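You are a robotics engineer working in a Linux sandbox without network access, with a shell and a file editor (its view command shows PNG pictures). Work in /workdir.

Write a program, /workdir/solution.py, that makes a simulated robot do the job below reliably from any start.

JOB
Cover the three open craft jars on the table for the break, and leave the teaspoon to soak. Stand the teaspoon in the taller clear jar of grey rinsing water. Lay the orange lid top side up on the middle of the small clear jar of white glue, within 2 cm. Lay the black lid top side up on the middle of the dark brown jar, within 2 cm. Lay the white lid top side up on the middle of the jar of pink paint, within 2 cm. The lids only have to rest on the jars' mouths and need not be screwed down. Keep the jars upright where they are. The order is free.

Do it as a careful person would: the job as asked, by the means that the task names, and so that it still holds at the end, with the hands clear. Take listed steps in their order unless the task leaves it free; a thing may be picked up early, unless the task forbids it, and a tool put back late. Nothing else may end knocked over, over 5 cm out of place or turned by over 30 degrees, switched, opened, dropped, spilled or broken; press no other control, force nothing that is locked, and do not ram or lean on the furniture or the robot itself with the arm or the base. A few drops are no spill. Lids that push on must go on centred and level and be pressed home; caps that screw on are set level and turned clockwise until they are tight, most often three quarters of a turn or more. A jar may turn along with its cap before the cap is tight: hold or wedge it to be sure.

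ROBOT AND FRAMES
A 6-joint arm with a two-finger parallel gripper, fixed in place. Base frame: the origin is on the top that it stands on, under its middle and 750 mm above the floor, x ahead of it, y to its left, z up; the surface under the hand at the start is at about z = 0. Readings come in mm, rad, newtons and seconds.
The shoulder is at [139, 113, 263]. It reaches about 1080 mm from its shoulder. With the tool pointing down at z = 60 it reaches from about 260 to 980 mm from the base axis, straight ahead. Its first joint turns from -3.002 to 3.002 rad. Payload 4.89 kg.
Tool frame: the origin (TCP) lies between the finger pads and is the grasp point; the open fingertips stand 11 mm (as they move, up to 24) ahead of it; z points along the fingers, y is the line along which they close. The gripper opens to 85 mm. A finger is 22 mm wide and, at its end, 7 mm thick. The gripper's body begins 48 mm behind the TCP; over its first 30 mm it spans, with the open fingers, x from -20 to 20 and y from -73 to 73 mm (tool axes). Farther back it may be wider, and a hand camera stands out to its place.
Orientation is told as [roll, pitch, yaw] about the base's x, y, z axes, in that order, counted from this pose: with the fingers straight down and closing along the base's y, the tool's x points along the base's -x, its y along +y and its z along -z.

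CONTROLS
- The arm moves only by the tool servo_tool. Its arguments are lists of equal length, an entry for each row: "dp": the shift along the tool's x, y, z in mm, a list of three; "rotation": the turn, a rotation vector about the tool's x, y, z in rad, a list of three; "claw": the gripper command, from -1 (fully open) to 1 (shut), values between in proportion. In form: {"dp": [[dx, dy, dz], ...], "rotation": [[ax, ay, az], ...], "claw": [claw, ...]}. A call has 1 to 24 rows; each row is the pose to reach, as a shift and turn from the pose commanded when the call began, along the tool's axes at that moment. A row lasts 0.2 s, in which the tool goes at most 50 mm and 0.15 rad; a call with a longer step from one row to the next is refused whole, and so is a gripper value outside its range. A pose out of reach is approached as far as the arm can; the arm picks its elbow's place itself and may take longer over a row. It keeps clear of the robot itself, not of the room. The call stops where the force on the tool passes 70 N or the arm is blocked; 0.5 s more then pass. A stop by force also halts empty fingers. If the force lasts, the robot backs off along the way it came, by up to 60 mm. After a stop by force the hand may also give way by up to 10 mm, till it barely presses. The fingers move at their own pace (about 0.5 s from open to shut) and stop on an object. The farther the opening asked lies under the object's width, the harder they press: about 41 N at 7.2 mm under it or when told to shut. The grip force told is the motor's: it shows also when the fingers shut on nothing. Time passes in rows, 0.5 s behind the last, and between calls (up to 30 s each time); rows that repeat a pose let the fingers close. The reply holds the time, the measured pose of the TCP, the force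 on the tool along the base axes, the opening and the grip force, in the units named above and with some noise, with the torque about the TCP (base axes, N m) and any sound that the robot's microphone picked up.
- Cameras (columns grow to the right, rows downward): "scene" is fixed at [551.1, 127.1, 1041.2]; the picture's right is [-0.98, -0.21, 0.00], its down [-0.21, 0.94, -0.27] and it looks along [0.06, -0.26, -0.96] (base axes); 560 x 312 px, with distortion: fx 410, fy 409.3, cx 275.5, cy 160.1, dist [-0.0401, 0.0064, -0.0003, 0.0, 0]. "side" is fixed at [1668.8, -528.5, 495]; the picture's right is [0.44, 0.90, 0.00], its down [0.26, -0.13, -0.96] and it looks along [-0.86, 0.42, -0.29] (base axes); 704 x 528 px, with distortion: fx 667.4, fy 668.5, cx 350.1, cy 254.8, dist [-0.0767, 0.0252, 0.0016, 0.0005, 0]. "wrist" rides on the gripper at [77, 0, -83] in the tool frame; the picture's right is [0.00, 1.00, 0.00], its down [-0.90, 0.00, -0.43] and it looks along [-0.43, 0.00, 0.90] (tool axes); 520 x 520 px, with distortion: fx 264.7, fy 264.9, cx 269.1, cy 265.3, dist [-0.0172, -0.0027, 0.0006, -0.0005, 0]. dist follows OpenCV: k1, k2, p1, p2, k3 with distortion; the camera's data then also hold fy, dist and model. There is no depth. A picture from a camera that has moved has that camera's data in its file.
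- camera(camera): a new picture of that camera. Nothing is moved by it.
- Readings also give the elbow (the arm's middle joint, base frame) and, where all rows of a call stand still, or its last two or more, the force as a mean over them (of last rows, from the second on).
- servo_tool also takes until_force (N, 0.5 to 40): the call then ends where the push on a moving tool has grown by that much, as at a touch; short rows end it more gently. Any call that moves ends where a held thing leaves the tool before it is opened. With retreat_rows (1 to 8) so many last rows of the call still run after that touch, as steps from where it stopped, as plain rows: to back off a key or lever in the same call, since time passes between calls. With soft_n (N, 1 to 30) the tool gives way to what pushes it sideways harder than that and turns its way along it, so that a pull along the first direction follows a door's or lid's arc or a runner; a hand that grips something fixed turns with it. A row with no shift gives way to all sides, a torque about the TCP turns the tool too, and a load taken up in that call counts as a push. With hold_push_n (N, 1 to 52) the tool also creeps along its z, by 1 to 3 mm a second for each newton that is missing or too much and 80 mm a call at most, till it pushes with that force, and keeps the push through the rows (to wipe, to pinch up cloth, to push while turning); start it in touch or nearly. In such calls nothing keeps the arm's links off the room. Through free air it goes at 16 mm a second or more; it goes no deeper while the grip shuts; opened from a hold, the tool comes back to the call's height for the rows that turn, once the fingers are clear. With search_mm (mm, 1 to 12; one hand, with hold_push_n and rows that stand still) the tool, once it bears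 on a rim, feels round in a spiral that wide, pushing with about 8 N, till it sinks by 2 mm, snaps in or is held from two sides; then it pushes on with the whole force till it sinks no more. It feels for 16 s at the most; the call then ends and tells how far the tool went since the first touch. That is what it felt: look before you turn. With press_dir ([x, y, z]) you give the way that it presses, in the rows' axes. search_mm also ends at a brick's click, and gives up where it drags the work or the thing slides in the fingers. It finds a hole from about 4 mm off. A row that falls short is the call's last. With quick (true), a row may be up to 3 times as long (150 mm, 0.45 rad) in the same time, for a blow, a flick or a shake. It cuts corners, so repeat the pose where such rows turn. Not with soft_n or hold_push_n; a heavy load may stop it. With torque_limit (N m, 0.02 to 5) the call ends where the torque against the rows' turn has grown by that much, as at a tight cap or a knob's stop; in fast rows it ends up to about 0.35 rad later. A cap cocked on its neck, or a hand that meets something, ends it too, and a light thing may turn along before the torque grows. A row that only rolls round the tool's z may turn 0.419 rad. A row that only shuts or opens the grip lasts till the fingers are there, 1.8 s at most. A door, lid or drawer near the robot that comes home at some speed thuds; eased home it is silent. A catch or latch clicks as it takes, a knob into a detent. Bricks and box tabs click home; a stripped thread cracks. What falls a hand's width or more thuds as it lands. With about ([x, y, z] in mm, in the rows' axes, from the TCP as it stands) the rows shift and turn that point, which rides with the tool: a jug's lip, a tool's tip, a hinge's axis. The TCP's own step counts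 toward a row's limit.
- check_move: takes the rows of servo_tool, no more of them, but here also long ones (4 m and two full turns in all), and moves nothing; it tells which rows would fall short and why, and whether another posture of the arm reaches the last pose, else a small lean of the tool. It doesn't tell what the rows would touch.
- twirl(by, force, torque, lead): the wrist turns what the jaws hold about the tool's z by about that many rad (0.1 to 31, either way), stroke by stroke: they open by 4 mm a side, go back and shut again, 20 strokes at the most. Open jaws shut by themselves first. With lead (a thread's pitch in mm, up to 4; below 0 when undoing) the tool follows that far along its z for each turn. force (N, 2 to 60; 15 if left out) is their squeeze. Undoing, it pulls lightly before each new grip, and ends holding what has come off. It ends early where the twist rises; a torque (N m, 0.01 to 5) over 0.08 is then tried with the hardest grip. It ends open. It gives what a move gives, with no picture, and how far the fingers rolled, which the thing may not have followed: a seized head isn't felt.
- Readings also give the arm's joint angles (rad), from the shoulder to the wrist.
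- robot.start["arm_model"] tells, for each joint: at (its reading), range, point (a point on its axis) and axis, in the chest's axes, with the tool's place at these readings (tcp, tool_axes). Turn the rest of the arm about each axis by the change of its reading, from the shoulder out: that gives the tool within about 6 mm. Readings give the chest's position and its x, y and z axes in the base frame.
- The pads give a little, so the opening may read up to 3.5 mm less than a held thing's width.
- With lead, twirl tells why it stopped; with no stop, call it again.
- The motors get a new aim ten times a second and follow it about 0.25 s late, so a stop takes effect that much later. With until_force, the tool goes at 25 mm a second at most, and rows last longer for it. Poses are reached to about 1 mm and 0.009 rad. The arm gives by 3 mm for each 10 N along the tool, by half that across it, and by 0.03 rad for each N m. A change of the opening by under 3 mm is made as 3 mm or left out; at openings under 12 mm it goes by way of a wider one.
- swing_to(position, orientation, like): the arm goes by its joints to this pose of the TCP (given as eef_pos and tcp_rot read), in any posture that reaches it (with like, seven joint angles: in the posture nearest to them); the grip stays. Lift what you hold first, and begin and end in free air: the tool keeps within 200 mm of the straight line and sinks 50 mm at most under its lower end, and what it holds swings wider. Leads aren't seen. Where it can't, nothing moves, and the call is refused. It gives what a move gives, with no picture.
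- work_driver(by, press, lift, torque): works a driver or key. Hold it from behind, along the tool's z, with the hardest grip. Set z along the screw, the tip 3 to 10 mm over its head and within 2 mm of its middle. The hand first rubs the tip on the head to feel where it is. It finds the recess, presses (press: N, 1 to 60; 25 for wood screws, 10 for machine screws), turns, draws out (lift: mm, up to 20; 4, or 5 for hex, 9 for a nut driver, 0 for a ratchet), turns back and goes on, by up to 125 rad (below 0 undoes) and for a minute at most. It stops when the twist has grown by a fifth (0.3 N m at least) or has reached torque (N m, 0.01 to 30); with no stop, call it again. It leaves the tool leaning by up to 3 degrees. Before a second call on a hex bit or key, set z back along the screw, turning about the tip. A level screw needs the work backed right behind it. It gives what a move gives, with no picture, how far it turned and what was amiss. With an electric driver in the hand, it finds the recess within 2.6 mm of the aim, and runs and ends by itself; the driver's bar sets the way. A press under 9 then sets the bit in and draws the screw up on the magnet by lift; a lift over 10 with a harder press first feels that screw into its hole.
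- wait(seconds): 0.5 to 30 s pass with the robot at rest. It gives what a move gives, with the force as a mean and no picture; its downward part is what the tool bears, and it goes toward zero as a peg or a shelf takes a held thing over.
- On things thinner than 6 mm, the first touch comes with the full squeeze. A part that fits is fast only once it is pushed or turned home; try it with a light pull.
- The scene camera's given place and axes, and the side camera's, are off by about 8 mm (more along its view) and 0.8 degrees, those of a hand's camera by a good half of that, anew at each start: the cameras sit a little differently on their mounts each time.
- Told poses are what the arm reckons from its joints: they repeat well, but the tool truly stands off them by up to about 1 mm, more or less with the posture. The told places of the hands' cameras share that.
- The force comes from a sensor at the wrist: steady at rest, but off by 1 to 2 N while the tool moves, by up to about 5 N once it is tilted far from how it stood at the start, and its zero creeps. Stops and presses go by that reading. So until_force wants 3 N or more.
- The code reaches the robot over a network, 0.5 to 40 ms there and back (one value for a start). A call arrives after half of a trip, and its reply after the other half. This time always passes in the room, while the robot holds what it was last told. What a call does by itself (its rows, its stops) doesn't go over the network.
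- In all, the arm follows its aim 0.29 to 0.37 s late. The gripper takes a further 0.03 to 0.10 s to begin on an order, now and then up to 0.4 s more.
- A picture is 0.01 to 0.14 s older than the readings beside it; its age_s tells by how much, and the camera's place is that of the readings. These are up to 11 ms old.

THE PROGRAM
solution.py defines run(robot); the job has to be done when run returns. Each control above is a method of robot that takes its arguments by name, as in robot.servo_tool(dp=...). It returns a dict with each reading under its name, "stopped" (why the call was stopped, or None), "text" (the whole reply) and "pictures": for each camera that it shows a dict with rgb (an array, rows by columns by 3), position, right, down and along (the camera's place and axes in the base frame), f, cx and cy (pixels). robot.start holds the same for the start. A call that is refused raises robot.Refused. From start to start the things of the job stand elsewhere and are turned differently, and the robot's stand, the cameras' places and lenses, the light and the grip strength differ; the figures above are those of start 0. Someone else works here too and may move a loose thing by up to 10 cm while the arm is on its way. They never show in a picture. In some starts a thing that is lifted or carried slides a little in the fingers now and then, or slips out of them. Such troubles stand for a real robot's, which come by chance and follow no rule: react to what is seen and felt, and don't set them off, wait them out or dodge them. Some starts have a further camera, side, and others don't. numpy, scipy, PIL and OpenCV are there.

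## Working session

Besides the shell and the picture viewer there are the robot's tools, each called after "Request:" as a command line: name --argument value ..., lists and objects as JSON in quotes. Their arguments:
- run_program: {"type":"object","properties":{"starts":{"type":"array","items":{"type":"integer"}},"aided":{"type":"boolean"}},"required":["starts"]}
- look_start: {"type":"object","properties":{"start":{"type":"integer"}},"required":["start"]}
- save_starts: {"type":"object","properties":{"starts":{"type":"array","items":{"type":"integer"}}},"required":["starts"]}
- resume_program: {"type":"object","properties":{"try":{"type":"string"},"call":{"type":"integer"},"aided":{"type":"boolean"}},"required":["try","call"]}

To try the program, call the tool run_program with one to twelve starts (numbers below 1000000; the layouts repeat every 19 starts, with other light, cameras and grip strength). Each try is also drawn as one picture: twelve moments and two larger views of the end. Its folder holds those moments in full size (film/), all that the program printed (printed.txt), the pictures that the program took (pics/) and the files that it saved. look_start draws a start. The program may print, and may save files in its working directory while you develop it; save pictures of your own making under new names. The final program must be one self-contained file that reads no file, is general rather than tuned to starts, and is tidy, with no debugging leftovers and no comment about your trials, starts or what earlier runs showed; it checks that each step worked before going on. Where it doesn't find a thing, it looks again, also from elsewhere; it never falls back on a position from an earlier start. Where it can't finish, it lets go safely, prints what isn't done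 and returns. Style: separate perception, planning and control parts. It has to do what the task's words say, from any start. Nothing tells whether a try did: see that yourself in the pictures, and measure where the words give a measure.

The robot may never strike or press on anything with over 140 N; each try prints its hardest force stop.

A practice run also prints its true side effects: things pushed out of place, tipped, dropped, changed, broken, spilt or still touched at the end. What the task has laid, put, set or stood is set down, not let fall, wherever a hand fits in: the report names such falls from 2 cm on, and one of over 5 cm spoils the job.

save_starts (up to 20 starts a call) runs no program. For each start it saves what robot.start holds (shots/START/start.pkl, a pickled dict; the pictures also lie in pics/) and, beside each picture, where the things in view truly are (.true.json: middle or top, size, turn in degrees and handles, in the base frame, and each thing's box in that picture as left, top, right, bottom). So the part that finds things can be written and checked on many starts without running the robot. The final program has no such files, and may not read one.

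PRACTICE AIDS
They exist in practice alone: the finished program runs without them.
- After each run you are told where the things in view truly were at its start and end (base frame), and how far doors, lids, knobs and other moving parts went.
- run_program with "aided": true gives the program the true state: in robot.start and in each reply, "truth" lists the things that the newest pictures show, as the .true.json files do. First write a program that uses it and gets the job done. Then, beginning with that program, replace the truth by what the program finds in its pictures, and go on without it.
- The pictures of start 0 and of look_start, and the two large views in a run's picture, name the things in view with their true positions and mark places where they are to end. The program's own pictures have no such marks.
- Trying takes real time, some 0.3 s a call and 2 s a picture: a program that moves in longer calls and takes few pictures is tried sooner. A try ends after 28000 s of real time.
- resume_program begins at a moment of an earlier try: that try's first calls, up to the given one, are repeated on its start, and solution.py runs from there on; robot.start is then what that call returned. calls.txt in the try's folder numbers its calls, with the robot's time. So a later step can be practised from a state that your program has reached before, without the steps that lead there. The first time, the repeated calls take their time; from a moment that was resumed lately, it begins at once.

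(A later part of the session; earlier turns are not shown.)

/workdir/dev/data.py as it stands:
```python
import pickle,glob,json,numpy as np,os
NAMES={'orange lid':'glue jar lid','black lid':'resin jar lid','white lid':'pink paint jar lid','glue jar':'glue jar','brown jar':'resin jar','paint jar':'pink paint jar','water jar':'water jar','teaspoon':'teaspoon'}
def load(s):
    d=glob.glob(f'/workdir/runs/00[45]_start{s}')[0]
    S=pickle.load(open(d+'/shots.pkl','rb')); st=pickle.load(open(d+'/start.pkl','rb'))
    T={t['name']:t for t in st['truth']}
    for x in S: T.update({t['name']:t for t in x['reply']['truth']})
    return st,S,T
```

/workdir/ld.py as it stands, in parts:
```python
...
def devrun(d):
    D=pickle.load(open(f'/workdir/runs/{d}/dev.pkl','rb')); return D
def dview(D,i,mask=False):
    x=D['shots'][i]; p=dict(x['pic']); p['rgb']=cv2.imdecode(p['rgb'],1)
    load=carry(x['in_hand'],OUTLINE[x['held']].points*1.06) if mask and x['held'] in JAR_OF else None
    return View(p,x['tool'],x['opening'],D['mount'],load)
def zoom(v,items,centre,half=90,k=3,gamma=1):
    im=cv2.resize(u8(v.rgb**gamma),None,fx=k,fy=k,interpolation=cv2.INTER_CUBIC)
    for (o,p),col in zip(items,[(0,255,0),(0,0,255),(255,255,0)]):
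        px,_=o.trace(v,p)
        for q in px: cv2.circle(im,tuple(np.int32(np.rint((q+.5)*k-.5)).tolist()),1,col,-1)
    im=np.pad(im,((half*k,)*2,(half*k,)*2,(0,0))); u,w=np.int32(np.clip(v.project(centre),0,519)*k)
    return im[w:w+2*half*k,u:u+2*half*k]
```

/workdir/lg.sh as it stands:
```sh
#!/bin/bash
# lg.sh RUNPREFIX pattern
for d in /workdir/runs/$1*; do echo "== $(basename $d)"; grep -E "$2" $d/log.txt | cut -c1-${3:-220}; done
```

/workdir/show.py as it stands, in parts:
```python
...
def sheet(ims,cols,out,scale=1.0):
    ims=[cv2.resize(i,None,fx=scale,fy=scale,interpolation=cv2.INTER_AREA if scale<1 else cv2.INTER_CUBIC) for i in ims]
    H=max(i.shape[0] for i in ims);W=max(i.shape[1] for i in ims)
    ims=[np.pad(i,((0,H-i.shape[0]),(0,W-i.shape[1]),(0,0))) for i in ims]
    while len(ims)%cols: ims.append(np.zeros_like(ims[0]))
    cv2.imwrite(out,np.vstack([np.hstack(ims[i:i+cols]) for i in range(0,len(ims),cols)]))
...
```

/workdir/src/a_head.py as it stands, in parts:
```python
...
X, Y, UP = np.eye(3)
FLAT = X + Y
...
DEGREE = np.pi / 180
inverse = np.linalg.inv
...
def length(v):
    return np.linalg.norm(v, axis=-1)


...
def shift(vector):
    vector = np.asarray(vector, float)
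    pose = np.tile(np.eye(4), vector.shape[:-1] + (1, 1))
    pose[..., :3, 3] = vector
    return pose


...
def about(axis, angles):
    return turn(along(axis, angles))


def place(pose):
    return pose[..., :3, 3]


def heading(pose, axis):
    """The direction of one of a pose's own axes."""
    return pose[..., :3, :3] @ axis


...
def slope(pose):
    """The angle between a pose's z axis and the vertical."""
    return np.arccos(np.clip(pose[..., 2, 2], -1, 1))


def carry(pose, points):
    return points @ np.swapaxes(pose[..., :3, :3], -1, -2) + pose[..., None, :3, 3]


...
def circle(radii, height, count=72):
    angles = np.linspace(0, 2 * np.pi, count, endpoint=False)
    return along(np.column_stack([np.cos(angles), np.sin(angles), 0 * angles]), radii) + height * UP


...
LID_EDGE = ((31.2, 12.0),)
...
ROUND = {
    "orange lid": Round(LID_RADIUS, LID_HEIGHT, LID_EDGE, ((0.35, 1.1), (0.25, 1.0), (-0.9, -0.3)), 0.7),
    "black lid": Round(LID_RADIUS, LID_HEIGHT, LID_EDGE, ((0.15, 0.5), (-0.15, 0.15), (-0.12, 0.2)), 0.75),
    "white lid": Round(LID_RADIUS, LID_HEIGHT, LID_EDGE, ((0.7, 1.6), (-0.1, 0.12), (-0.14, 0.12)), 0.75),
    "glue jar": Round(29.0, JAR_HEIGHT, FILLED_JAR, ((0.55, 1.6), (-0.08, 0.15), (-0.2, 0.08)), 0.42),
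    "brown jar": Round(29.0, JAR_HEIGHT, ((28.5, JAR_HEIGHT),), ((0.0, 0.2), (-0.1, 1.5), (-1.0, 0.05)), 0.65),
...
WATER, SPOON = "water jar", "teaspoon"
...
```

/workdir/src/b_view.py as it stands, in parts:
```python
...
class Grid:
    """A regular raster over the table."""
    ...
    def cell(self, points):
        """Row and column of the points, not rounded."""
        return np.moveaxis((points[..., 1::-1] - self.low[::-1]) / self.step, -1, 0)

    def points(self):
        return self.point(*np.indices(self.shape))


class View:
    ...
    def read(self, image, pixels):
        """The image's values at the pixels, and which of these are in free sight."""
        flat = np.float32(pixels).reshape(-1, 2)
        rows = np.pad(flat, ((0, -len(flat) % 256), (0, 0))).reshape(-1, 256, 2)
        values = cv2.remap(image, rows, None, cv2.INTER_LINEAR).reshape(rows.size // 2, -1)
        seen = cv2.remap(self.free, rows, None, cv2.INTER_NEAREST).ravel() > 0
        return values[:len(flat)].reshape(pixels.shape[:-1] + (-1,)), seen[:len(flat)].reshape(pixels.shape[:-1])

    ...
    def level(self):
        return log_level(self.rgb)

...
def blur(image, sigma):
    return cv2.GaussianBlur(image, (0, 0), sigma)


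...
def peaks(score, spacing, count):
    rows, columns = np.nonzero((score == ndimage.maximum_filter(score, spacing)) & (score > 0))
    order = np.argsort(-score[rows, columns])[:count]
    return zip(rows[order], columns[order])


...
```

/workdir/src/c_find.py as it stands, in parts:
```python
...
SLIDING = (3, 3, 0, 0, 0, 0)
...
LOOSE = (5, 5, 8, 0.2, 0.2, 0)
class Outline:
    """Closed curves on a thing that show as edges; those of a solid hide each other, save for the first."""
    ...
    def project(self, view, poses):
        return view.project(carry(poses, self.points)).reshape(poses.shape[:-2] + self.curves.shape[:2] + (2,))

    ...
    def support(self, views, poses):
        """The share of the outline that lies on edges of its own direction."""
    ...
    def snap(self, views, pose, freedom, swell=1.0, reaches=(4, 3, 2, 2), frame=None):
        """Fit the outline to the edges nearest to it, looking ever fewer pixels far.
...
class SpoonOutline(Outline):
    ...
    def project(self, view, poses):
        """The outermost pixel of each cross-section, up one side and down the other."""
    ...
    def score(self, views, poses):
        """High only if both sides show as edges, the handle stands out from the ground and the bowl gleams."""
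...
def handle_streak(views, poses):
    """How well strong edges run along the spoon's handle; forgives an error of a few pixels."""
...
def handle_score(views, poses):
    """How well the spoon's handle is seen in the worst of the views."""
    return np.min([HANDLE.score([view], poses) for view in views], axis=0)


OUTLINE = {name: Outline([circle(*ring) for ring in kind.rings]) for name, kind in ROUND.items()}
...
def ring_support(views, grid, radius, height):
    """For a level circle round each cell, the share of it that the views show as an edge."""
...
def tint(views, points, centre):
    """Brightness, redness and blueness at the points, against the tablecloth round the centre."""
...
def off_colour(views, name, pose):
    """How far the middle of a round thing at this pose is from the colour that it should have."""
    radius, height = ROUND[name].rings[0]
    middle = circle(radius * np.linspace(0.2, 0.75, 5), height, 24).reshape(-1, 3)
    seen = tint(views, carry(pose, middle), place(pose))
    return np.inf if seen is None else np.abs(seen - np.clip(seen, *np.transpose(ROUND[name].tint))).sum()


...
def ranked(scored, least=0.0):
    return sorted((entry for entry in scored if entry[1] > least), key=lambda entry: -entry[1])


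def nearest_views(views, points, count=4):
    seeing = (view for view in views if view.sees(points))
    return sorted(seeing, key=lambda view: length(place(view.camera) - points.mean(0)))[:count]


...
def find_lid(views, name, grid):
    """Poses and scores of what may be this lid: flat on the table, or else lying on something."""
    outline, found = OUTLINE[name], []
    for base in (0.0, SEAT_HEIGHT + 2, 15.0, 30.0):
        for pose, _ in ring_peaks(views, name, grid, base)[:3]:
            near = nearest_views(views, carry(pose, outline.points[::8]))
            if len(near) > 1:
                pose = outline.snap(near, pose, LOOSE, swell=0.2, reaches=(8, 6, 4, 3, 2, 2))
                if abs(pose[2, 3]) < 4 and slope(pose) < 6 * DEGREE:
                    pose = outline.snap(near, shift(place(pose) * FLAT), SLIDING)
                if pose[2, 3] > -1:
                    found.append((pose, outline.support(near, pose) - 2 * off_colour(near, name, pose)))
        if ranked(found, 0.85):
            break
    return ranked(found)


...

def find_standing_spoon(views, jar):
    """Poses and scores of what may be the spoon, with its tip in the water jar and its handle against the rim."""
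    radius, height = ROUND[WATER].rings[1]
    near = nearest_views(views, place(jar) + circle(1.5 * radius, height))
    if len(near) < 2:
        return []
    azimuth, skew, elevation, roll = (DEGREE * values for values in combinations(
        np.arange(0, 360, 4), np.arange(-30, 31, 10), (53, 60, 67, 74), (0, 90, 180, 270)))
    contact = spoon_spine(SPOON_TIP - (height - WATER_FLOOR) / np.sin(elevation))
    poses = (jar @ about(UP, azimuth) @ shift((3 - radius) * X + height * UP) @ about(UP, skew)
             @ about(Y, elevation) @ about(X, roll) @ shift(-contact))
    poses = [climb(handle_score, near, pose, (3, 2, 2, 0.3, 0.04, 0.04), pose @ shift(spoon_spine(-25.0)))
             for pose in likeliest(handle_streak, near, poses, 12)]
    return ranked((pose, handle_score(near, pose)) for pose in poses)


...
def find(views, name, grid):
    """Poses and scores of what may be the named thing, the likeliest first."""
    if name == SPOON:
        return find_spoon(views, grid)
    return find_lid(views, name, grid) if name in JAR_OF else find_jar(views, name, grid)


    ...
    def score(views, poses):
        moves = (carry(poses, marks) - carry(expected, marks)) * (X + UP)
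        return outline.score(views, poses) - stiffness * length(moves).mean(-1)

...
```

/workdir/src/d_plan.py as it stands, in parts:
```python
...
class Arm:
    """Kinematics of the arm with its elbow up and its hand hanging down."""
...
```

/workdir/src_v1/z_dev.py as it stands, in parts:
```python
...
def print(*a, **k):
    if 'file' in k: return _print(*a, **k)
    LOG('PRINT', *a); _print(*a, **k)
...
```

```bash
cd /workdir && ./lg.sh 014_start38 "teaspoon|water" 150 | head -24; ./lg.sh 014_start42 "glue|SURVEY" 130 | head -30; ./lg.sh 014_start46 "teaspoon|SURVEY" 150 | head -36
```

```text
== 014_start38
[34s c34 p10] survey water jar [ 637.  -237.7   40. ] slope 0.0 score 0.56 ERR [-1.  -0.7  0. ] tilt 0
[34s c34 p10] survey teaspoon [919.1  53.2   7. ] slope 3.2 score 0.76 ERR [-1.9 -1.8  0. ] tilt 0
[160s c135 p39] found teaspoon [(array([920.4,  53.5,   0. ]), 0.8), (array([920.4,  53.4,  -0.1]), 0.8), (array([920.5,  53.6,   0.2]), 0.8)]
[160s c135 p39] close teaspoon [920.6  53.5   7. ] slope 1.5 score 0.80 ERR [-0.4 -1.5  0. ] tilt 0
[173s c141 p40] confirm teaspoon [920.2  54.1   7. ] slope 1.5 score 0.73 ERR [-0.8 -0.9  0. ] tilt 0
[176s c142 p40] TRUTH moved teaspoon [921.0, 55.0, 7.0] {'name': 'teaspoon', 'centre': [872.0, -19.0, 7.0], 'size': [140.0, 29.0, 14.0], 'yaw': -82.0,
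[176s c143 p41] confirm teaspoon [919.9  52.2   7.1] slope 1.5 score 0.11 ERR [47.9 71.2  0.1] tilt 13
[176s c143 p41] PRINT the teaspoon is no longer where it was
[184s c150 p44] far teaspoon [(array([869.4, -20.5,   0.2]), 0.68), (array([869.3, -20.5,   0.2]), 0.68), (array([869.6, -20.6,   0.1]), 0.68)]
[190s c155 p46] found teaspoon [(array([868.7, -21.3,   0.4]), 0.79), (array([868.7, -21.2,   0.3]), 0.79), (array([868.8, -21.2,   0.6]), 0.79)]
[190s c155 p46] close teaspoon [870.9 -20.9   7. ] slope 18.8 score 0.79 ERR [-1.1 -1.9 -0. ] tilt 13
[198s c160 p47] confirm teaspoon [871.3 -23.1   7. ] slope 18.8 score 0.63 ERR [-0.7 -4.1 -0. ] tilt 13
[201s c162 p48] confirm teaspoon [870.4 -20.6   7.2] slope 18.8 score 0.71 ERR [-1.6 -1.6  0.2] tilt 13
[203s c163 p48] grip teaspoon 8.1 42.1 [-0.3 -0.  -0.3] [-0.8, 1.7, -0.3]
[209s c169 p50] found water jar [(array([ 636.5, -237.5,    0. ]), 0.69)]
[209s c169 p50] close water jar [ 636.5 -237.5   40. ] slope 0.0 score 0.69 ERR [-1.5 -0.5  0. ] tilt 0
[209s c169 p50] held teaspoon [ 588.2 -179.2  158.5] slope 39.6 score 0.78 ERR [-0.8 -2.2 -3.5] tilt 42
[212s c172 p51] confirm water jar [ 636.6 -237.4   40. ] slope 0.0 score 0.60 ERR [-1.4 -0.4  0. ] tilt 0
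[212s c172 p51] held teaspoon [ 647.4 -224.5  163.9] slope 69.2 score 0.79 ERR [ 0.4 -0.5 -4.1] tilt 69
[218s c175 p52] confirm water jar [ 636.1 -237.5   40. ] slope 0.0 score 0.48 ERR [-1.9 -0.5  0. ] tilt 0
[225s c182 p54] standing teaspoon [ 643.4 -224.5   65.2] slope 122.8 score 0.48 ERR [-3.6 -2.5  2.2] tilt 93
[229s c187 p56] standing teaspoon [ 645.  -216.3   71. ] slope 110.8 score 0.49 ERR [-2.   5.7  8. ] tilt 93
[234s c192 p58] standing teaspoon [ 646.  -215.3   68.6] slope 99.8 score 0.50 ERR [-1.   6.7  5.6] tilt 93
== 014_start42
[34s c34 p10] survey glue jar [778.8  69.5  25. ] slope 0.0 score 0.52 ERR [406.8   1.5   0. ] tilt 0
[76s c53 p16] found glue jar []
[81s c58 p18] far glue jar [(array([929.6, -86.6,   0. ]), 0.36), (array([1017.8,  -54.5,    0. ]), 0.35)]
[86s c63 p20] found glue jar []
[90s c68 p22] found glue jar []
[95s c73 p24] found glue jar []
[132s c107 p35] SURVEY AGAIN glue jar
[138s c112 p37] found glue jar []
[176s c146 p48] SURVEY AGAIN glue jar
[182s c151 p50] found glue jar []
[219s c185 p61] SURVEY AGAIN glue jar
[225s c197 p63] found glue jar []
[225s c197 p63] PRINT the glue jar is nowhere to be seen
[326s c290 p92] SURVEY AGAIN white lid
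[371s c329 p105] SURVEY AGAIN white lid
[476s c413 p130] found glue jar []
[481s c418 p132] far glue jar []
[486s c423 p134] found glue jar []
[519s c456 p145] SURVEY AGAIN glue jar
[529s c462 p147] found glue jar [(array([370.7,  66.3,   0. ]), 0.61)]
[529s c462 p147] close glue jar [370.7  66.3  25. ] slope 0.0 score 0.61 ERR [-1.3 -1.7  0. ] tilt 0
== 014_start46
[25s c30 p8] survey teaspoon [ 566.7 -676.3    7. ] slope 2.1 score 0.85 ERR [0.7 0.7 0. ] tilt 0
[145s c126 p36] SURVEY AGAIN white lid
[186s c160 p47] SURVEY AGAIN white lid
[227s c197 p58] found teaspoon [(array([ 566.5, -676.8,    0. ]), 0.81), (array([ 566.4, -676.9,   -0. ]), 0.81), (array([ 566.4, -676.8,   -0.1]), 0.
[227s c197 p58] close teaspoon [ 566.4 -677.2    7. ] slope 3.0 score 0.81 ERR [ 0.4 -0.2  0. ] tilt 0
[240s c203 p59] confirm teaspoon [ 568.2 -676.4    7.1] slope 3.0 score 0.95 ERR [2.2 0.6 0.1] tilt 0
[243s c205 p60] confirm teaspoon [ 568.6 -676.1    7.1] slope 3.0 score 0.88 ERR [2.6 0.9 0.1] tilt 0
[244s c206 p60] grip teaspoon 6.8 28.4 [-0.   0.2 -0.4] [-0.3, 0.5, 0.5]
[247s c208 p60] PRINT the teaspoon slipped out of the fingers
[254s c215 p63] far teaspoon [(array([ 571.4, -679.3,    0.2]), 0.83), (array([ 571.4, -679.2,    0.3]), 0.83), (array([ 571.5, -679.1,   -0.1]), 0.78
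[262s c220 p65] found teaspoon [(array([ 570.7, -679.1,    0.3]), 0.87), (array([ 570.7, -679. ,    0.1]), 0.87), (array([ 570.2, -680.1,   13.6]), 0.
[262s c220 p65] close teaspoon [ 571.3 -677.3    7. ] slope 15.4 score 0.87 ERR [-0.7 -0.3  0. ] tilt 18
[270s c225 p66] confirm teaspoon [ 572.9 -677.5    6.9] slope 15.4 score 0.96 ERR [ 0.9 -0.5 -0.1] tilt 18
[274s c227 p67] confirm teaspoon [ 572.7 -677.4    6.9] slope 15.4 score 0.93 ERR [ 0.7 -0.4 -0.1] tilt 18
[275s c228 p67] grip teaspoon 6.8 28.1 [-0.3 -0.   0.3] [0.1, 0.7, 0.9]
[290s c240 p69] found teaspoon [(array([ 483.1, -630.5,    0.2]), 0.87), (array([ 483.1, -630.5,    0.2]), 0.87), (array([ 483. , -630.4,    0.3]), 0.
[290s c240 p69] close teaspoon [ 483.  -628.7    7. ] slope 15.2 score 0.87 ERR [-0.   0.3 -0. ] tilt 18
[298s c245 p70] confirm teaspoon [ 483.2 -628.6    7. ] slope 15.2 score 0.81 ERR [ 0.2  0.4 -0. ] tilt 18
[301s c247 p71] confirm teaspoon [ 483.7 -628.7    7. ] slope 15.2 score 0.88 ERR [ 0.7  0.3 -0. ] tilt 18
[303s c248 p71] grip teaspoon 8.0 28.6 [-0.1 -0.2 -0.3] [1.3, 1.8, 2.0]
[309s c254 p73] held teaspoon [ 322.1 -644.4  160.6] slope 38.3 score 0.75 ERR [ 0.1  1.6 -1.4] tilt 41
[312s c257 p74] held teaspoon [ 336.  -578.1  163.7] slope 69.3 score 0.78 ERR [ 1.   0.9 -1.3] tilt 69
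[320s c261 p75] TRUTH moved teaspoon [332.0, -581.0, 66.0] {'name': 'teaspoon', 'centre': [332.0, -580.0, 62.0], 'size': [140.0, 29.0, 14.0], 'yaw': 1
[326s c267 p77] standing teaspoon [ 304.8 -595.2   71.3] slope 109.9 score 0.35 ERR [-27.2 -15.2   9.3] tilt 99
[330s c272 p79] standing teaspoon [ 332.2 -579.6   58.5] slope 93.6 score 0.45 ERR [ 0.2  0.4 -3.5] tilt 99
[335s c277 p81] standing teaspoon [ 328.6 -580.9   61.8] slope 90.6 score 0.47 ERR [-3.4 -0.9 -0.2] tilt 99
[340s c282 p83] far teaspoon [(array([ 100.8, -796.7,    0.2]), 0.56), (array([  96.6, -800.6,    0.4]), 0.5), (array([ 102.8, -795.3,    0. ]), 0.48)
[345s c287 p85] found teaspoon []
[351s c292 p87] found teaspoon []
[357s c297 p89] found teaspoon []
[387s c328 p99] SURVEY AGAIN teaspoon
[402s c333 p101] found teaspoon []
[411s c344 p103] found teaspoon []
[422s c349 p105] found teaspoon []
[464s c383 p116] SURVEY AGAIN teaspoon
```

```bash
cd /workdir && cat > stats.py <<'E'
import sys,glob,re,collections,numpy as np
S=collections.defaultdict(list)
for p in sys.argv[1:]:
  for d in sorted(glob.glob(f'runs/{p}*')):
    for l in open(d+'/log.txt'):
        m=re.match(r'\[\d+s c\d+ p(\d+)\] (survey|close|confirm|held|standing) (\w+ ?\w*) \[.*score ([-\d.]+)(?: ERR \[(.*?)\])?',l)
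        if m:
            e=np.linalg.norm([float(x) for x in m[5].split()]) if m[5] else 0
            S[m[2],m[3].strip()].append((float(m[4]),e,d[5:].replace('_start','_')+'p'+m[1]))
for k in sorted(S):
    v=sorted(S[k]); ok=[x for x in v if x[1]<15]; bad=[x for x in v if x[1]>=15]
    print(*k,len(ok),'med %.2f'%np.median([x[0] for x in ok]),'maxerr %.1f'%max(x[1] for x in ok),'low',' '.join('%.2f:%s'%(x[0],x[2]) for x in ok[:3]),*(['BAD',len(bad),' '.join('%.2f:e%.0f:%s'%x for x in bad[-3:])] if bad else []))
E
python3 stats.py 013 014
```

```text
close black lid 48 med 0.92 maxerr 1.8 low 0.85:014_45p21 0.88:014_44p21 0.90:014_43p28
close brown jar 16 med 0.98 maxerr 1.6 low 0.98:013_4p25 0.98:014_49p24 0.98:013_5p25
close glue jar 17 med 0.67 maxerr 2.5 low 0.60:013_11p16 0.61:014_42p147 0.62:013_4p16
close orange lid 48 med 0.92 maxerr 2.1 low 0.85:013_11p53 0.89:014_45p19 0.89:013_11p19
close paint jar 16 med 0.69 maxerr 2.2 low 0.64:014_44p34 0.67:014_41p34 0.67:014_45p34
close teaspoon 27 med 0.80 maxerr 3.5 low 0.67:014_45p39 0.69:014_45p43 0.70:014_49p38 BAD 1 0.60:e446:014_46p126
close water jar 16 med 0.65 maxerr 3.0 low 0.62:013_3p43 0.62:014_49p46 0.63:013_11p47
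close white lid 49 med 0.87 maxerr 2.5 low 0.76:013_11p30 0.77:014_41p37 0.78:013_11p57
confirm black lid 32 med 0.90 maxerr 2.3 low 0.86:014_46p21 0.87:014_47p23 0.87:014_45p22
confirm orange lid 34 med 0.94 maxerr 2.1 low 0.86:014_42p128 0.91:014_42p127 0.92:013_11p14
confirm teaspoon 50 med 0.80 maxerr 8.0 low 0.56:014_45p41 0.57:013_4p41 0.59:014_43p40 BAD 3 0.04:e90:014_43p41 0.08:e56:014_44p40 0.11:e86:014_38p41
confirm water jar 32 med 0.52 maxerr 3.1 low 0.26:014_41p45 0.29:013_4p45 0.29:014_47p45
confirm white lid 34 med 0.71 maxerr 2.2 low 0.52:014_42p109 0.58:013_5p39 0.61:014_38p32
held black lid 32 med 0.84 maxerr 1.8 low 0.62:013_4p26 0.78:014_46p24 0.79:014_42p71
held orange lid 34 med 0.89 maxerr 2.0 low 0.83:014_41p17 0.86:014_45p17 0.87:014_48p16
held teaspoon 32 med 0.82 maxerr 4.3 low 0.65:014_44p50 0.71:014_39p51 0.72:014_49p47
held white lid 32 med 0.71 maxerr 2.4 low 0.58:014_42p112 0.63:014_38p35 0.66:013_11p35
standing teaspoon 37 med 0.91 maxerr 13.9 low 0.45:014_46p79 0.47:014_46p81 0.48:014_38p54 BAD 2 0.35:e33:014_46p77 0.52:e17:014_38p120
survey black lid 16 med 0.94 maxerr 1.8 low 0.90:014_45p10 0.91:014_41p10 0.92:014_46p8
survey brown jar 16 med 0.90 maxerr 2.0 low 0.85:014_49p9 0.85:014_45p10 0.86:013_4p10
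survey glue jar 15 med 0.60 maxerr 2.2 low 0.53:013_11p10 0.57:014_47p10 0.58:014_39p10 BAD 1 0.52:e407:014_42p10
survey orange lid 16 med 0.92 maxerr 2.2 low 0.89:013_3p10 0.90:014_38p10 0.91:013_4p10
survey paint jar 16 med 0.60 maxerr 2.0 low 0.53:013_11p10 0.55:014_38p10 0.57:013_3p10
survey teaspoon 16 med 0.74 maxerr 2.8 low 0.69:014_39p10 0.71:013_5p10 0.71:014_40p10
survey water jar 16 med 0.55 maxerr 2.0 low 0.51:014_41p10 0.53:014_45p10 0.53:013_5p10
survey white lid 14 med 0.87 maxerr 2.1 low 0.71:013_11p10 0.84:014_38p10 0.85:014_44p10 BAD 1 0.64:e429:014_42p10
```

```bash
cd /workdir && cat > t17.py <<'E'
exec(open('ld.py').read())
ims=[]
for d,names in (('014_start42',['white lid','glue jar']),('014_start46',['white lid']),('013_start11',['white lid'])):
    D=devrun(d); import re; n=int(re.search(r'p(\d+)\] survey',open(f'runs/{d}/log.txt').read())[1])+1
    vs=[dview(D,i) for i in range(n)]; g=Grid([place(v.camera) for v in vs],250,1.5); T=D['shots'][n-1]['truth']
    for name in names:
        c=np.array(T[{'white lid':'pink paint jar lid','glue jar':'glue jar'}[name]]['centre'],float); p=shift(c*FLAT)
        print(d,name,c,[(place(q).round(),round(s,2)) for q,s in find(vs,name,g)[:4]])
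        near=nearest_views(vs,carry(p,OUTLINE[name].points[::8]))
        r,h=ROUND[name].rings[0]; mid=circle(r*np.linspace(.2,.75,5),h,24).reshape(-1,3)
        sup=np.mean([ring_support(vs,g,r,h) for r,h in ROUND[name].rings],0); cell=tuple(np.int32(np.rint(g.cell(c))))
        print('   tint',tint(vs,carry(p,mid),c),[tint([v],carry(p,mid),c) for v in near],'sup',OUTLINE[name].support(near,p),'ring',sup[cell[0]-2:cell[0]+3,cell[1]-2:cell[1]+3].max(),[round(float(sup[k]),2) for k in peaks(sup,9,14)])
        ims+=[zoom(v,[],c,70,2) for v in (near+near)[:4]]
sheet(ims,4,'view/s.png',1)
E
python3 t17.py
```

```text
014_start42 white lid [800.  80.   7.] [(array([373.,  63.,   7.]), np.float64(0.64)), (array([374.,  72.,  29.]), np.float64(0.54)), (array([373.,  72.,  30.]), np.float64(0.53)), (array([376.,  71.,  29.]), np.float64(0.53))]
   tint [ 1.14 -0.04  0.02] [array([ 1.14, -0.04,  0.02], dtype=float32)] sup 0.7369031347923239 ring 0.9229021 [0.92, 0.9, 0.87, 0.7, 0.59, 0.59, 0.56, 0.54, 0.52, 0.5, 0.49, 0.48, 0.45, 0.44]
014_start42 glue jar [372.  68.  25.] [(array([371.,  67.,   0.]), np.float64(0.69)), (array([779.,  70.,   0.]), np.float64(0.52))]
   tint [ 1.13 -0.03  0.  ] [array([ 1.12, -0.03,  0.  ], dtype=float32), array([ 1.13, -0.03,  0.01], dtype=float32), array([ 1.15, -0.02,  0.  ], dtype=float32)] sup 0.7129211883981014 ring 0.68732536 [0.76, 0.69, 0.63, 0.52, 0.47, 0.45, 0.4, 0.39, 0.39, 0.37, 0.36, 0.36, 0.34, 0.33]
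014_start46 white lid [ 622. -509.    7.] [(array([ 267., -257.,    4.]), np.float64(0.58)), (array([ 270., -254.,   13.]), np.float64(0.52)), (array([ 263., -252.,   23.]), np.float64(0.52)), (array([ 262., -260.,   14.]), np.float64(0.5))]
   tint [ 1.15 -0.02  0.01] [array([ 1.15, -0.02,  0.01], dtype=float32)] sup 0.7860561426727046 ring 0.9178584 [0.92, 0.92, 0.88, 0.67, 0.64, 0.57, 0.56, 0.53, 0.51, 0.5, 0.45, 0.45, 0.43, 0.42]
013_start11 white lid [-80. 750.   7.] [(array([-80., 750.,   0.]), np.float64(0.71)), (array([-92., 171.,   1.]), np.float64(0.62)), (array([-87., 185.,  12.]), np.float64(0.62)), (array([-89., 181.,   9.]), np.float64(0.55))]
   tint [ 1.01 -0.01  0.02] [array([ 1.02, -0.01,  0.03], dtype=float32), array([ 1.04, -0.03,  0.04], dtype=float32), array([ 1.  , -0.  ,  0.01], dtype=float32), array([ 1., -0.,  0.], dtype=float32)] sup 0.6987254379978092 ring 0.7361936 [0.9, 0.89, 0.74, 0.6, 0.6, 0.52, 0.49, 0.46, 0.43, 0.43, 0.42, 0.42, 0.39, 0.38]
```

View /workdir/view/s.png

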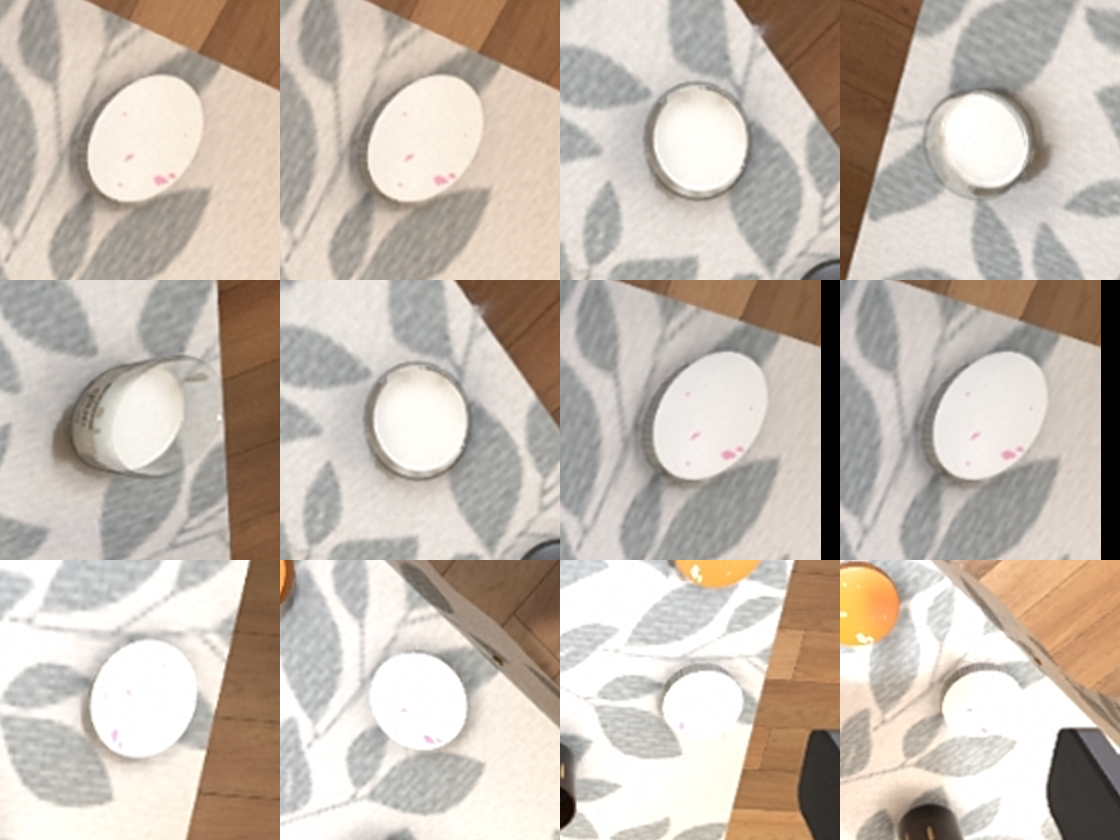

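```bash
cd /workdir && cat > t18.py <<'E'
exec(open('ld.py').read())
ims=[]
for d,ii in (('014_start38',(54,56)),('014_start46',(77,79)),('014_start39',(-1,)),('014_start42',(-1,))):
    D=devrun(d)
    for i in ii:
        vs=[dview(D,i-1),dview(D,i)]; jar=D['shots'][i]['things'][WATER]; f=find_standing_spoon(vs,jar); p=f[0][0]
        print(d,i,f[0][1],[OUTLINE[SPOON].score([v],p) for v in vs],[handle_streak([v],p) for v in vs])
        ims+=[zoom(v,[],place(jar)+75*UP,70,2) for v in vs]
sheet(ims,4,'view/s.png',1)
import re
rows=[]
for d in sorted(glob.glob('runs/01[34]*')):
    d=d[5:]; D=devrun(d); n=int(re.search(r'p(\d+)\] survey',open(f'runs/{d}/log.txt').read())[1])+1
    vs=[dview(D,i) for i in range(n)]; T=D['shots'][n-1]['truth']; sc=D['start']['pictures']['scene']; pos,dr=np.array(sc['position']),np.array(sc['along']); aim=pos-dr*pos[2]/dr[2]
    o=Arm(D['start']).origin; fr=shift(o*FLAT)@about(UP,np.arctan2(*(aim-o)[1::-1]))
    r=[]
    for k in ('glue jar lid','resin jar lid','pink paint jar lid','glue jar','resin jar','pink paint jar','water jar','teaspoon'):
        c=np.array(T[k]['centre'],float); m=len(nearest_views(vs,c+circle(31.,0.),9))
        if m<3: r.append((k,m,carry(inverse(fr),c[None])[0][:2].round().tolist()))
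    print(d,n,r)
E
python3 t18.py
```

```text
014_start38 54 0.4799189400902138 [np.float64(0.22705811575761012), np.float64(0.28110080737506793)] [np.float64(0.43094682145850327), np.float64(0.33620128414967565)]
014_start38 56 0.4922999528040433 [np.float64(0.22095653795741127), np.float64(0.20166949679681187)] [np.float64(0.3585287926406151), np.float64(0.3544282781434508)]
014_start46 77 0.35491723881951565 [np.float64(0.14065831653330932), np.float64(0.11623000706752783)] [np.float64(0.5563709670359861), np.float64(0.16177594223265593)]
014_start46 79 0.45292273927469573 [np.float64(0.2553916100980526), np.float64(0.4228739725436798)] [np.float64(0.3888288559531297), np.float64(0.3346919115101151)]
014_start39 -1 0.6487876360081759 [np.float64(0.16322227617771687), np.float64(0.3407605788692459)] [np.float64(0.6311414290369971), np.float64(0.4928200868849975)]
014_start42 -1 0.8974287143131159 [np.float64(0.22443165525606143), np.float64(0.15741001167643628)] [np.float64(0.5466309849614487), np.float64(0.5004336745632139)]
013_start11 11 [('glue jar', 1, [187.0, 137.0])]
013_start3 11 []
013_start4 11 []
013_start5 11 []
014_start38 11 []
014_start39 11 [('water jar', 1, [442.0, -320.0])]
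014_start40 11 []
014_start41 11 []
014_start42 11 [('pink paint jar lid', 1, [661.0, 341.0])]
014_start43 11 []
014_start44 11 []
014_start45 11 []
014_start46 9 [('glue jar lid', 1, [549.0, 304.0]), ('pink paint jar lid', 1, [661.0, 371.0])]
014_start47 11 []
014_start48 11 [('water jar', 2, [747.0, -295.0])]
014_start49 10 [('water jar', 1, [561.0, -307.0]), ('teaspoon', 2, [921.0, -206.0])]
```

View /workdir/view/s.png

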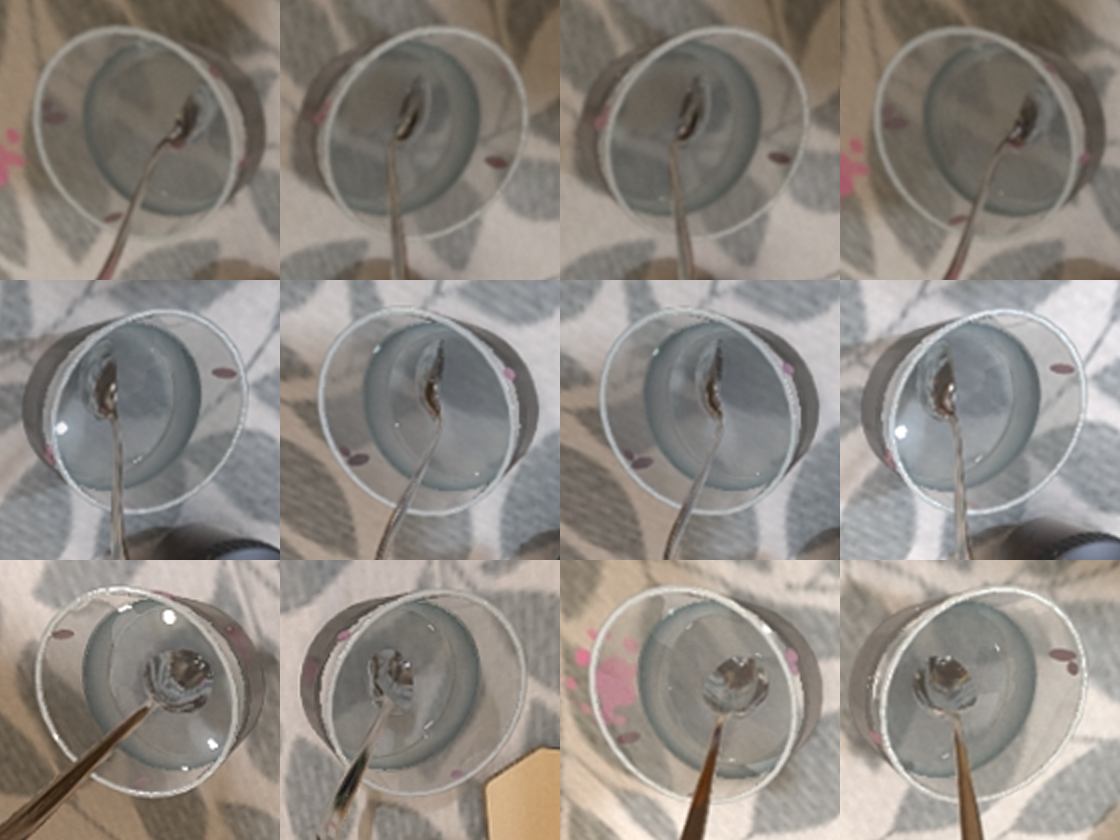

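```bash
cd /workdir && cat > t19.py <<'E'
exec(open('ld.py').read())
from multiprocessing import Pool
import re
cv2.setNumThreads(1)
def dark(v,jar):
    pts=place(jar)+circle(np.arange(1,27,1.5),32.,48).reshape(-1,3)
    lv,seen=v.read(blur(v.level.mean(-1),1.0),v.project(pts)); lv=lv[seen]
    return np.median(lv)-np.percentile(lv,1.5)
def job(d):
    D=devrun(d); L=open(f'runs/{d}/log.txt').read(); out=[]
    P=[int(x) for x in re.findall(r'p(\d+)\] standing',L)][:3]
    N=[int(x) for x in re.findall(r'p(\d+)\] close water',L)]
    n=int(re.search(r'p(\d+)\] survey',L)[1])+1
    for tag,ii in (('P',P),('N',N)):
        for i in ii:
            vs=[dview(D,i-1),dview(D,i)]; jar=D['shots'][i]['things'][WATER]; f=find_standing_spoon(vs,jar)
            out.append((tag,d,i,f[0][1] if f else 0,min(dark(v,jar) for v in vs)))
    vs=nearest_views([dview(D,i) for i in range(n)],place(jar)+circle(55.,80.),2)
    if len(vs)==2: out.append(('S',d,0,find_standing_spoon(vs,jar)[0][1],min(dark(v,jar) for v in vs)))
    return out
with Pool(2) as P: R=sum(P.map(job,[d[5:] for d in sorted(glob.glob('runs/01[34]*'))]),[])
for tag in 'PNS': print(tag,' '.join('%.2f/%.2f'%r[3:] for r in sorted(R,key=lambda r:r[3]) if r[0]==tag))
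E
python3 t19.py
```

```text
P 0.35/0.44 0.45/0.43 0.47/0.45 0.48/0.34 0.49/0.36 0.50/0.35 0.51/0.27 0.65/0.29 0.72/0.35 0.74/0.31 0.85/0.32 0.87/0.38 0.88/0.48 0.89/0.45 0.90/0.32 0.90/0.46 0.91/0.41 0.92/0.40 0.92/0.45 0.93/0.43 0.93/0.43 0.93/0.42 0.93/0.42 0.93/0.48 0.94/0.38 0.94/0.39 0.94/0.38 0.94/0.47 0.94/0.55 0.96/0.46 0.96/0.49 0.96/0.47 0.96/0.47 0.96/0.49 0.97/0.57
N 0.26/0.09 0.28/0.05 0.29/0.17 0.30/0.14 0.31/0.17 0.34/0.11 0.39/0.15 0.40/0.16 0.40/0.10 0.41/0.15 0.41/0.15 0.43/0.11 0.44/0.11 0.48/0.11 0.48/0.11 0.59/0.07
S 0.24/0.13 0.25/0.14 0.26/0.11 0.38/0.11 0.42/0.14 0.44/0.10 0.44/0.14 0.45/0.07 0.47/0.11 0.48/0.13 0.53/0.13 0.57/0.08 0.58/0.12
```

```bash
cd /workdir && python3 - <<'E'
s=open('src/c_find.py').read()
s=s.replace('''    return ranked((pose, handle_score(near, pose)) for pose in poses)
''','''    bowl = min(1.0, *(dark_patch(view, place(jar) + circle(np.arange(1, 27, 1.5), 32.0, 48)) / 0.3 for view in near))
    return ranked((pose, bowl * np.sqrt(handle_score(near, pose))) for pose in poses)
''')
s=s.replace('''def find_standing_spoon(''','''def dark_patch(view, points):
    """How much darker than the rest of these points the darkest few are."""
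    level, seen = view.read(blur(view.level.mean(-1), 1.0), view.project(points))
    return np.ptp(np.percentile(level[seen], (1.5, 50))) if seen.any() else 0.0


def find_standing_spoon(''')
s=s.replace('''            if len(near) > 1:
                pose = outline.snap(near, pose, LOOSE, swell=0.2, reaches=(8, 6, 4, 3, 2, 2))
                if abs(pose[2, 3]) < 4 and slope(pose) < 6 * DEGREE:
                    pose = outline.snap(near, shift(place(pose) * FLAT), SLIDING)
                if pose[2, 3] > -1:
                    found.append((pose, outline.support(near, pose) - 2 * off_colour(near, name, pose)))
''','''            if len(near) > 1:
                pose = outline.snap(near, pose, LOOSE, swell=0.2, reaches=(8, 6, 4, 3, 2, 2))
            if abs(pose[2, 3]) < 4 and slope(pose) < 6 * DEGREE:
                pose = outline.snap(near, shift(place(pose) * FLAT), SLIDING) if near else pose
            elif len(near) < 2 or pose[2, 3] < 0:
                continue
            found.append((pose, outline.support(near, pose) - 2 * off_colour(near, name, pose)))
''')
open('src/c_find.py','w').write(s)
E
cat > t20.py <<'E'
exec(open('ld.py').read())
from multiprocessing import Pool
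import re
cv2.setNumThreads(1)
TR={'orange lid':'glue jar lid','black lid':'resin jar lid','white lid':'pink paint jar lid','glue jar':'glue jar','brown jar':'resin jar','paint jar':'pink paint jar','water jar':'water jar','teaspoon':'teaspoon'}
names=sys.argv[1].split(',')
def job(d):
    D=devrun(d); L=open(f'runs/{d}/log.txt').read(); out=[]
    for i,what,rest in re.findall(r'p(\d+)\] (found|far) (.*?) \[',L)[:22]:
        i=int(i); vs=[dview(D,i-1,True),dview(D,i,True)]; x=D['shots'][i]
        c=np.mean([place(v.camera)+heading(v.camera,UP)*0 for v in vs],0); g=Grid(c,200,1.5)
        for name in names:
            if x['held']==name: continue
            t=np.array(x['truth'][TR[name]]['centre'],float); f=find(vs,name,g)
            e=lambda p: length((place(p)-t)*FLAT)
            if rest==name and length((t-c)*FLAT)<130: out.append(('T',name,max([s for p,s in f if e(p)<8],default=0),d[1:3]+'_'+d[9:]+f'p{i}'))
            for p,s in [(p,s) for p,s in f if e(p)>25][:1]:
                near=min(x['truth'],key=lambda k: length((np.array(x['truth'][k].get('centre',[9e3]*3))-place(p))*FLAT))
                out.append(('F',name,s,d[1:3]+'_'+d[9:]+f'p{i}:'+near))
    return out
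with Pool(2) as P: R=sum(P.map(job,[d[5:] for p in sys.argv[2:] for d in sorted(glob.glob(f'runs/{p}*'))]),[])
for name in names:
    print(name,'T',' '.join('%.2f:%s'%r[2:] for r in sorted([r for r in R if r[:2]==('T',name)],key=lambda r:r[2])[:5]))
    F=sorted([r for r in R if r[:2]==('F',name)],key=lambda r:-r[2]); seen=set(); o=[]
    for r in F:
        k=r[3].split(':')[1]
        if k not in seen: seen.add(k); o.append('%.2f:%s'%r[2:])
    print(name,'F',' | '.join(o[:5]))
E
time python3 t20.py "white lid,black lid,orange lid,glue jar,brown jar,paint jar,water jar" 013 014
```

```text
white lid T 0.70:14_43p64 0.76:13_11p30 0.77:14_41p37 0.78:13_11p57 0.79:14_38p37
white lid F 0.67:14_43p54:water jar | 0.65:14_47p16:glue jar | 0.45:13_4p49:glue jar lid | 0.42:13_11p12:pink paint jar | 0.41:14_43p39:rubber stamp
black lid T 0.85:14_45p21 0.88:14_44p21 0.90:14_48p55 0.90:14_41p21 0.90:14_41p51
black lid F 0.55:14_42p63:petrol marker cap | 0.51:14_43p54:resin jar lid | 0.49:14_39p50:water jar | 0.47:14_38p21:resin jar | 0.46:14_38p107:glue gun power key
orange lid T 0.85:13_11p53 0.89:14_49p52 0.89:14_44p19 0.89:13_11p19 0.89:14_45p19
orange lid F 0.55:14_45p34:glue jar lid | 0.46:14_49p46:plywood plaque | 0.39:14_46p63:rubber stamp | 0.31:14_46p85:big clay pot | 0.27:14_47p30:pink paint jar lid
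glue jar T 0.60:13_11p16 0.63:13_4p16 0.64:14_46p14 0.64:14_44p16 0.64:14_43p16
glue jar F 0.60:14_49p46:pink paint jar lid | 0.46:14_39p50:water jar | 0.41:14_38p30:teaspoon | 0.40:13_3p19:resin jar lid | 0.33:14_46p87:big clay pot
brown jar T 0.98:14_49p24 0.98:14_40p25 0.98:13_3p25 0.98:13_11p25 0.98:14_46p23
brown jar F 0.65:14_46p14:resin jar lid | 0.52:14_44p12:resin jar | 0.32:14_39p19:sponge | 0.28:13_3p34:pink paint jar lid | 0.26:14_46p87:big clay pot
paint jar T 0.64:14_44p34 0.67:14_41p34 0.67:14_45p34 0.67:14_42p111 0.67:14_38p34
paint jar F 0.46:14_47p43:sequin sachet | 0.36:14_45p16:pink paint jar | 0.30:14_38p79:stopper | 0.23:14_38p81:glitter tube | 0.22:14_38p46:pink paint jar lid
water jar T 0.61:14_49p46 0.63:13_3p43 0.63:13_11p47 0.64:14_45p47 0.64:14_41p43
water jar F 0.41:14_45p37:pink paint jar lid | 0.35:13_3p19:plywood plaque | 0.34:14_46p73:water jar | 0.33:13_11p16:glue jar | 0.33:13_4p16:glue jar lid
real	1m46.211s
user	3m27.168s
sys	0m0.819s
```

```bash
cd /workdir && cat > t21.py <<'E'
exec(open('ld.py').read())
ims=[]
for d,i in (('014_start43',64),('014_start43',54),('013_start11',30),('014_start41',37),('014_start47',16),('013_start11',57)):
    D=devrun(d); vs=[dview(D,i-1,True),dview(D,i,True)]; c=np.mean([place(v.camera) for v in vs],0)
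    p,s=find(vs,'white lid',Grid(c,200,1.5))[0]; o=OUTLINE['white lid']
    r,h=LID_EDGE[0]; mid=circle(r*np.linspace(.2,.75,5),h,24).reshape(-1,3)
    print(d,i,place(p),round(slope(p)/DEGREE),round(s,2),[round(o.support([v],p),2) for v in vs],tint(vs,carry(p,mid),place(p)))
    ims+=[zoom(v,[(o,p)],place(p)+12*UP,70,2) for v in vs]
sheet(ims,4,'view/s.png',1)
E
python3 t21.py; ./lg.sh 014_start43 "white" 120 | tail -8
```

```text
014_start43 64 [540.68 -20.01  43.4 ] 0 0.7 [np.float64(0.75), np.float64(0.65)] [ 0.87  0.03 -0.06]
014_start43 54 [ 793.72 -189.42   38.24] 7 0.67 [np.float64(0.67), np.float64(0.67)] [ 0.73 -0.04  0.  ]
013_start11 30 [-79.68 749.71   0.  ] 0 0.76 [np.float64(0.7), np.float64(0.82)] [ 1.01 -0.    0.02]
014_start41 37 [ 221.33 -270.99   42.75] 0 0.77 [np.float64(0.81), np.float64(0.73)] [ 0.91  0.05 -0.06]
014_start47 16 [563.37 -31.19  11.42] 2 0.65 [np.float64(0.77), np.float64(0.52)] [ 1.23 -0.01 -0.01]
013_start11 57 [ 80.89 604.21  43.12] 0 0.78 [np.float64(0.77), np.float64(0.78)] [ 1.03 -0.01  0.  ]
[166s c134 p37] found white lid [(array([541. , -20.3,  43.4]), 0.91)]
[166s c134 p37] close white lid [541.1 -20.3  50.4] slope 0.2 score 0.91 ERR [1.1 0.7 0.4] tilt 0
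[166s c134 p37] RESULT white lid True
[295s c222 p64] found white lid []
[300s c227 p66] far white lid [(array([540.8, -20.2,  42.9]), 0.83), (array([540.8, -20.3,  42.9]), 0.83), (array([540.7
[304s c232 p68] found white lid [(array([540.6, -20.2,  44. ]), 0.83), (array([540.6, -20.2,  44. ]), 0.83), (array([540
[304s c232 p68] close white lid [540.6 -20.2  51. ] slope 0.5 score 0.83 ERR [0.6 0.8 1. ] tilt 0
[304s c232 p68] RESULT white lid True
```

View /workdir/view/s.png

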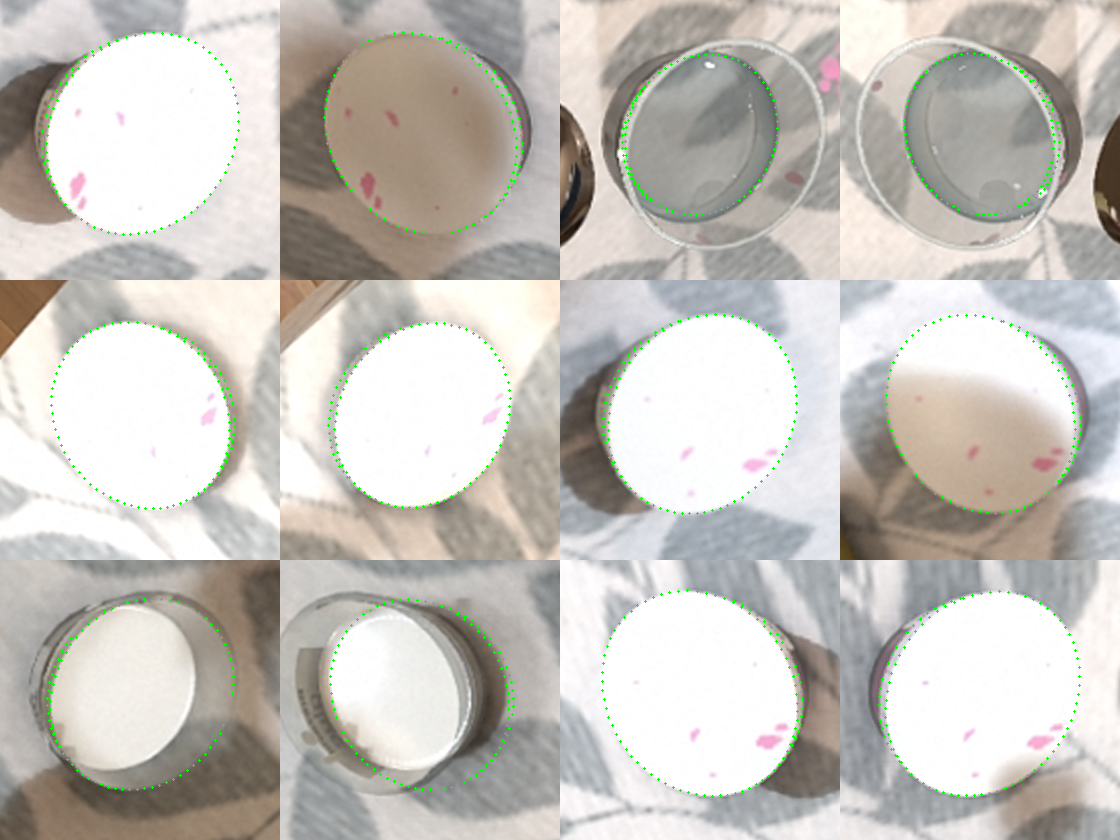

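```bash
cd /workdir && python3 stats.py 004 005 008 009 010 | grep -E "^(close|survey)" | grep -v spoon | cut -c1-150; cat > t22.py <<'E'
exec(open('ld.py').read())
import re
rng=np.random.default_rng(0); ims=[]
O={'both':OUTLINE[WATER],'rim':Outline([circle(*ROUND[WATER].rings[1])]),'water':Outline([circle(*ROUND[WATER].rings[0])])}
R={(k,j):([],[]) for k in O for j in (0,1)}
for d in sorted(glob.glob('runs/01[34]*')):
    d=d[5:]; D=devrun(d)
    for j,(i,sc) in enumerate(re.findall(r'p(\d+)\] confirm water.*score ([\d.]+)',open(f'runs/{d}/log.txt').read())):
        v=dview(D,int(i)); p=D['shots'][int(i)]['things'][WATER]
        for k,o in O.items():
            R[k,j%2][0].append(o.score([v],o.snap([v],p,SLIDING,.5)))
            for _ in range(12):
                a=rng.uniform(0,6.3); q=shift(rng.uniform(25,100)*np.array([np.cos(a),np.sin(a),0]))@p
                R[k,j%2][1].append(o.score([v],o.snap([v],q,SLIDING,.5)))
        if j==1 and float(sc)<0.34: ims.append(zoom(v,[(O['both'],p)],place(p)+60*UP,150,1))
for k,(a,b) in R.items(): print(k,np.sort(a)[:5],np.sort(b)[-5:])
sheet(ims,3,'view/s.png',1)
E
python3 t22.py
```

```text
('both', 0) [0.48 0.52 0.52 0.53 0.53] [0.15 0.15 0.15 0.16 0.18]
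('both', 1) [0.26 0.29 0.29 0.33 0.34] [0.21 0.22 0.23 0.25 0.29]
('rim', 0) [0.39 0.39 0.43 0.44 0.47] [0.25 0.26 0.29 0.31 0.39]
('rim', 1) [0.27 0.39 0.43 0.49 0.52] [0.31 0.32 0.35 0.36 0.41]
('water', 0) [0.56 0.58 0.58 0.59 0.61] [0.19 0.2  0.21 0.21 0.23]
('water', 1) [0.1  0.14 0.15 0.19 0.25] [0.26 0.3  0.31 0.31 0.36]Traceback (most recent call last):
  File "/workdir/stats.py", line 5, in <module>
    for l in open(d+'/log.txt'):
             ~~~~^^^^^^^^^^^^^^
FileNotFoundError: [Errno 2] No such file or directory: 'runs/004_start19/log.txt'
```

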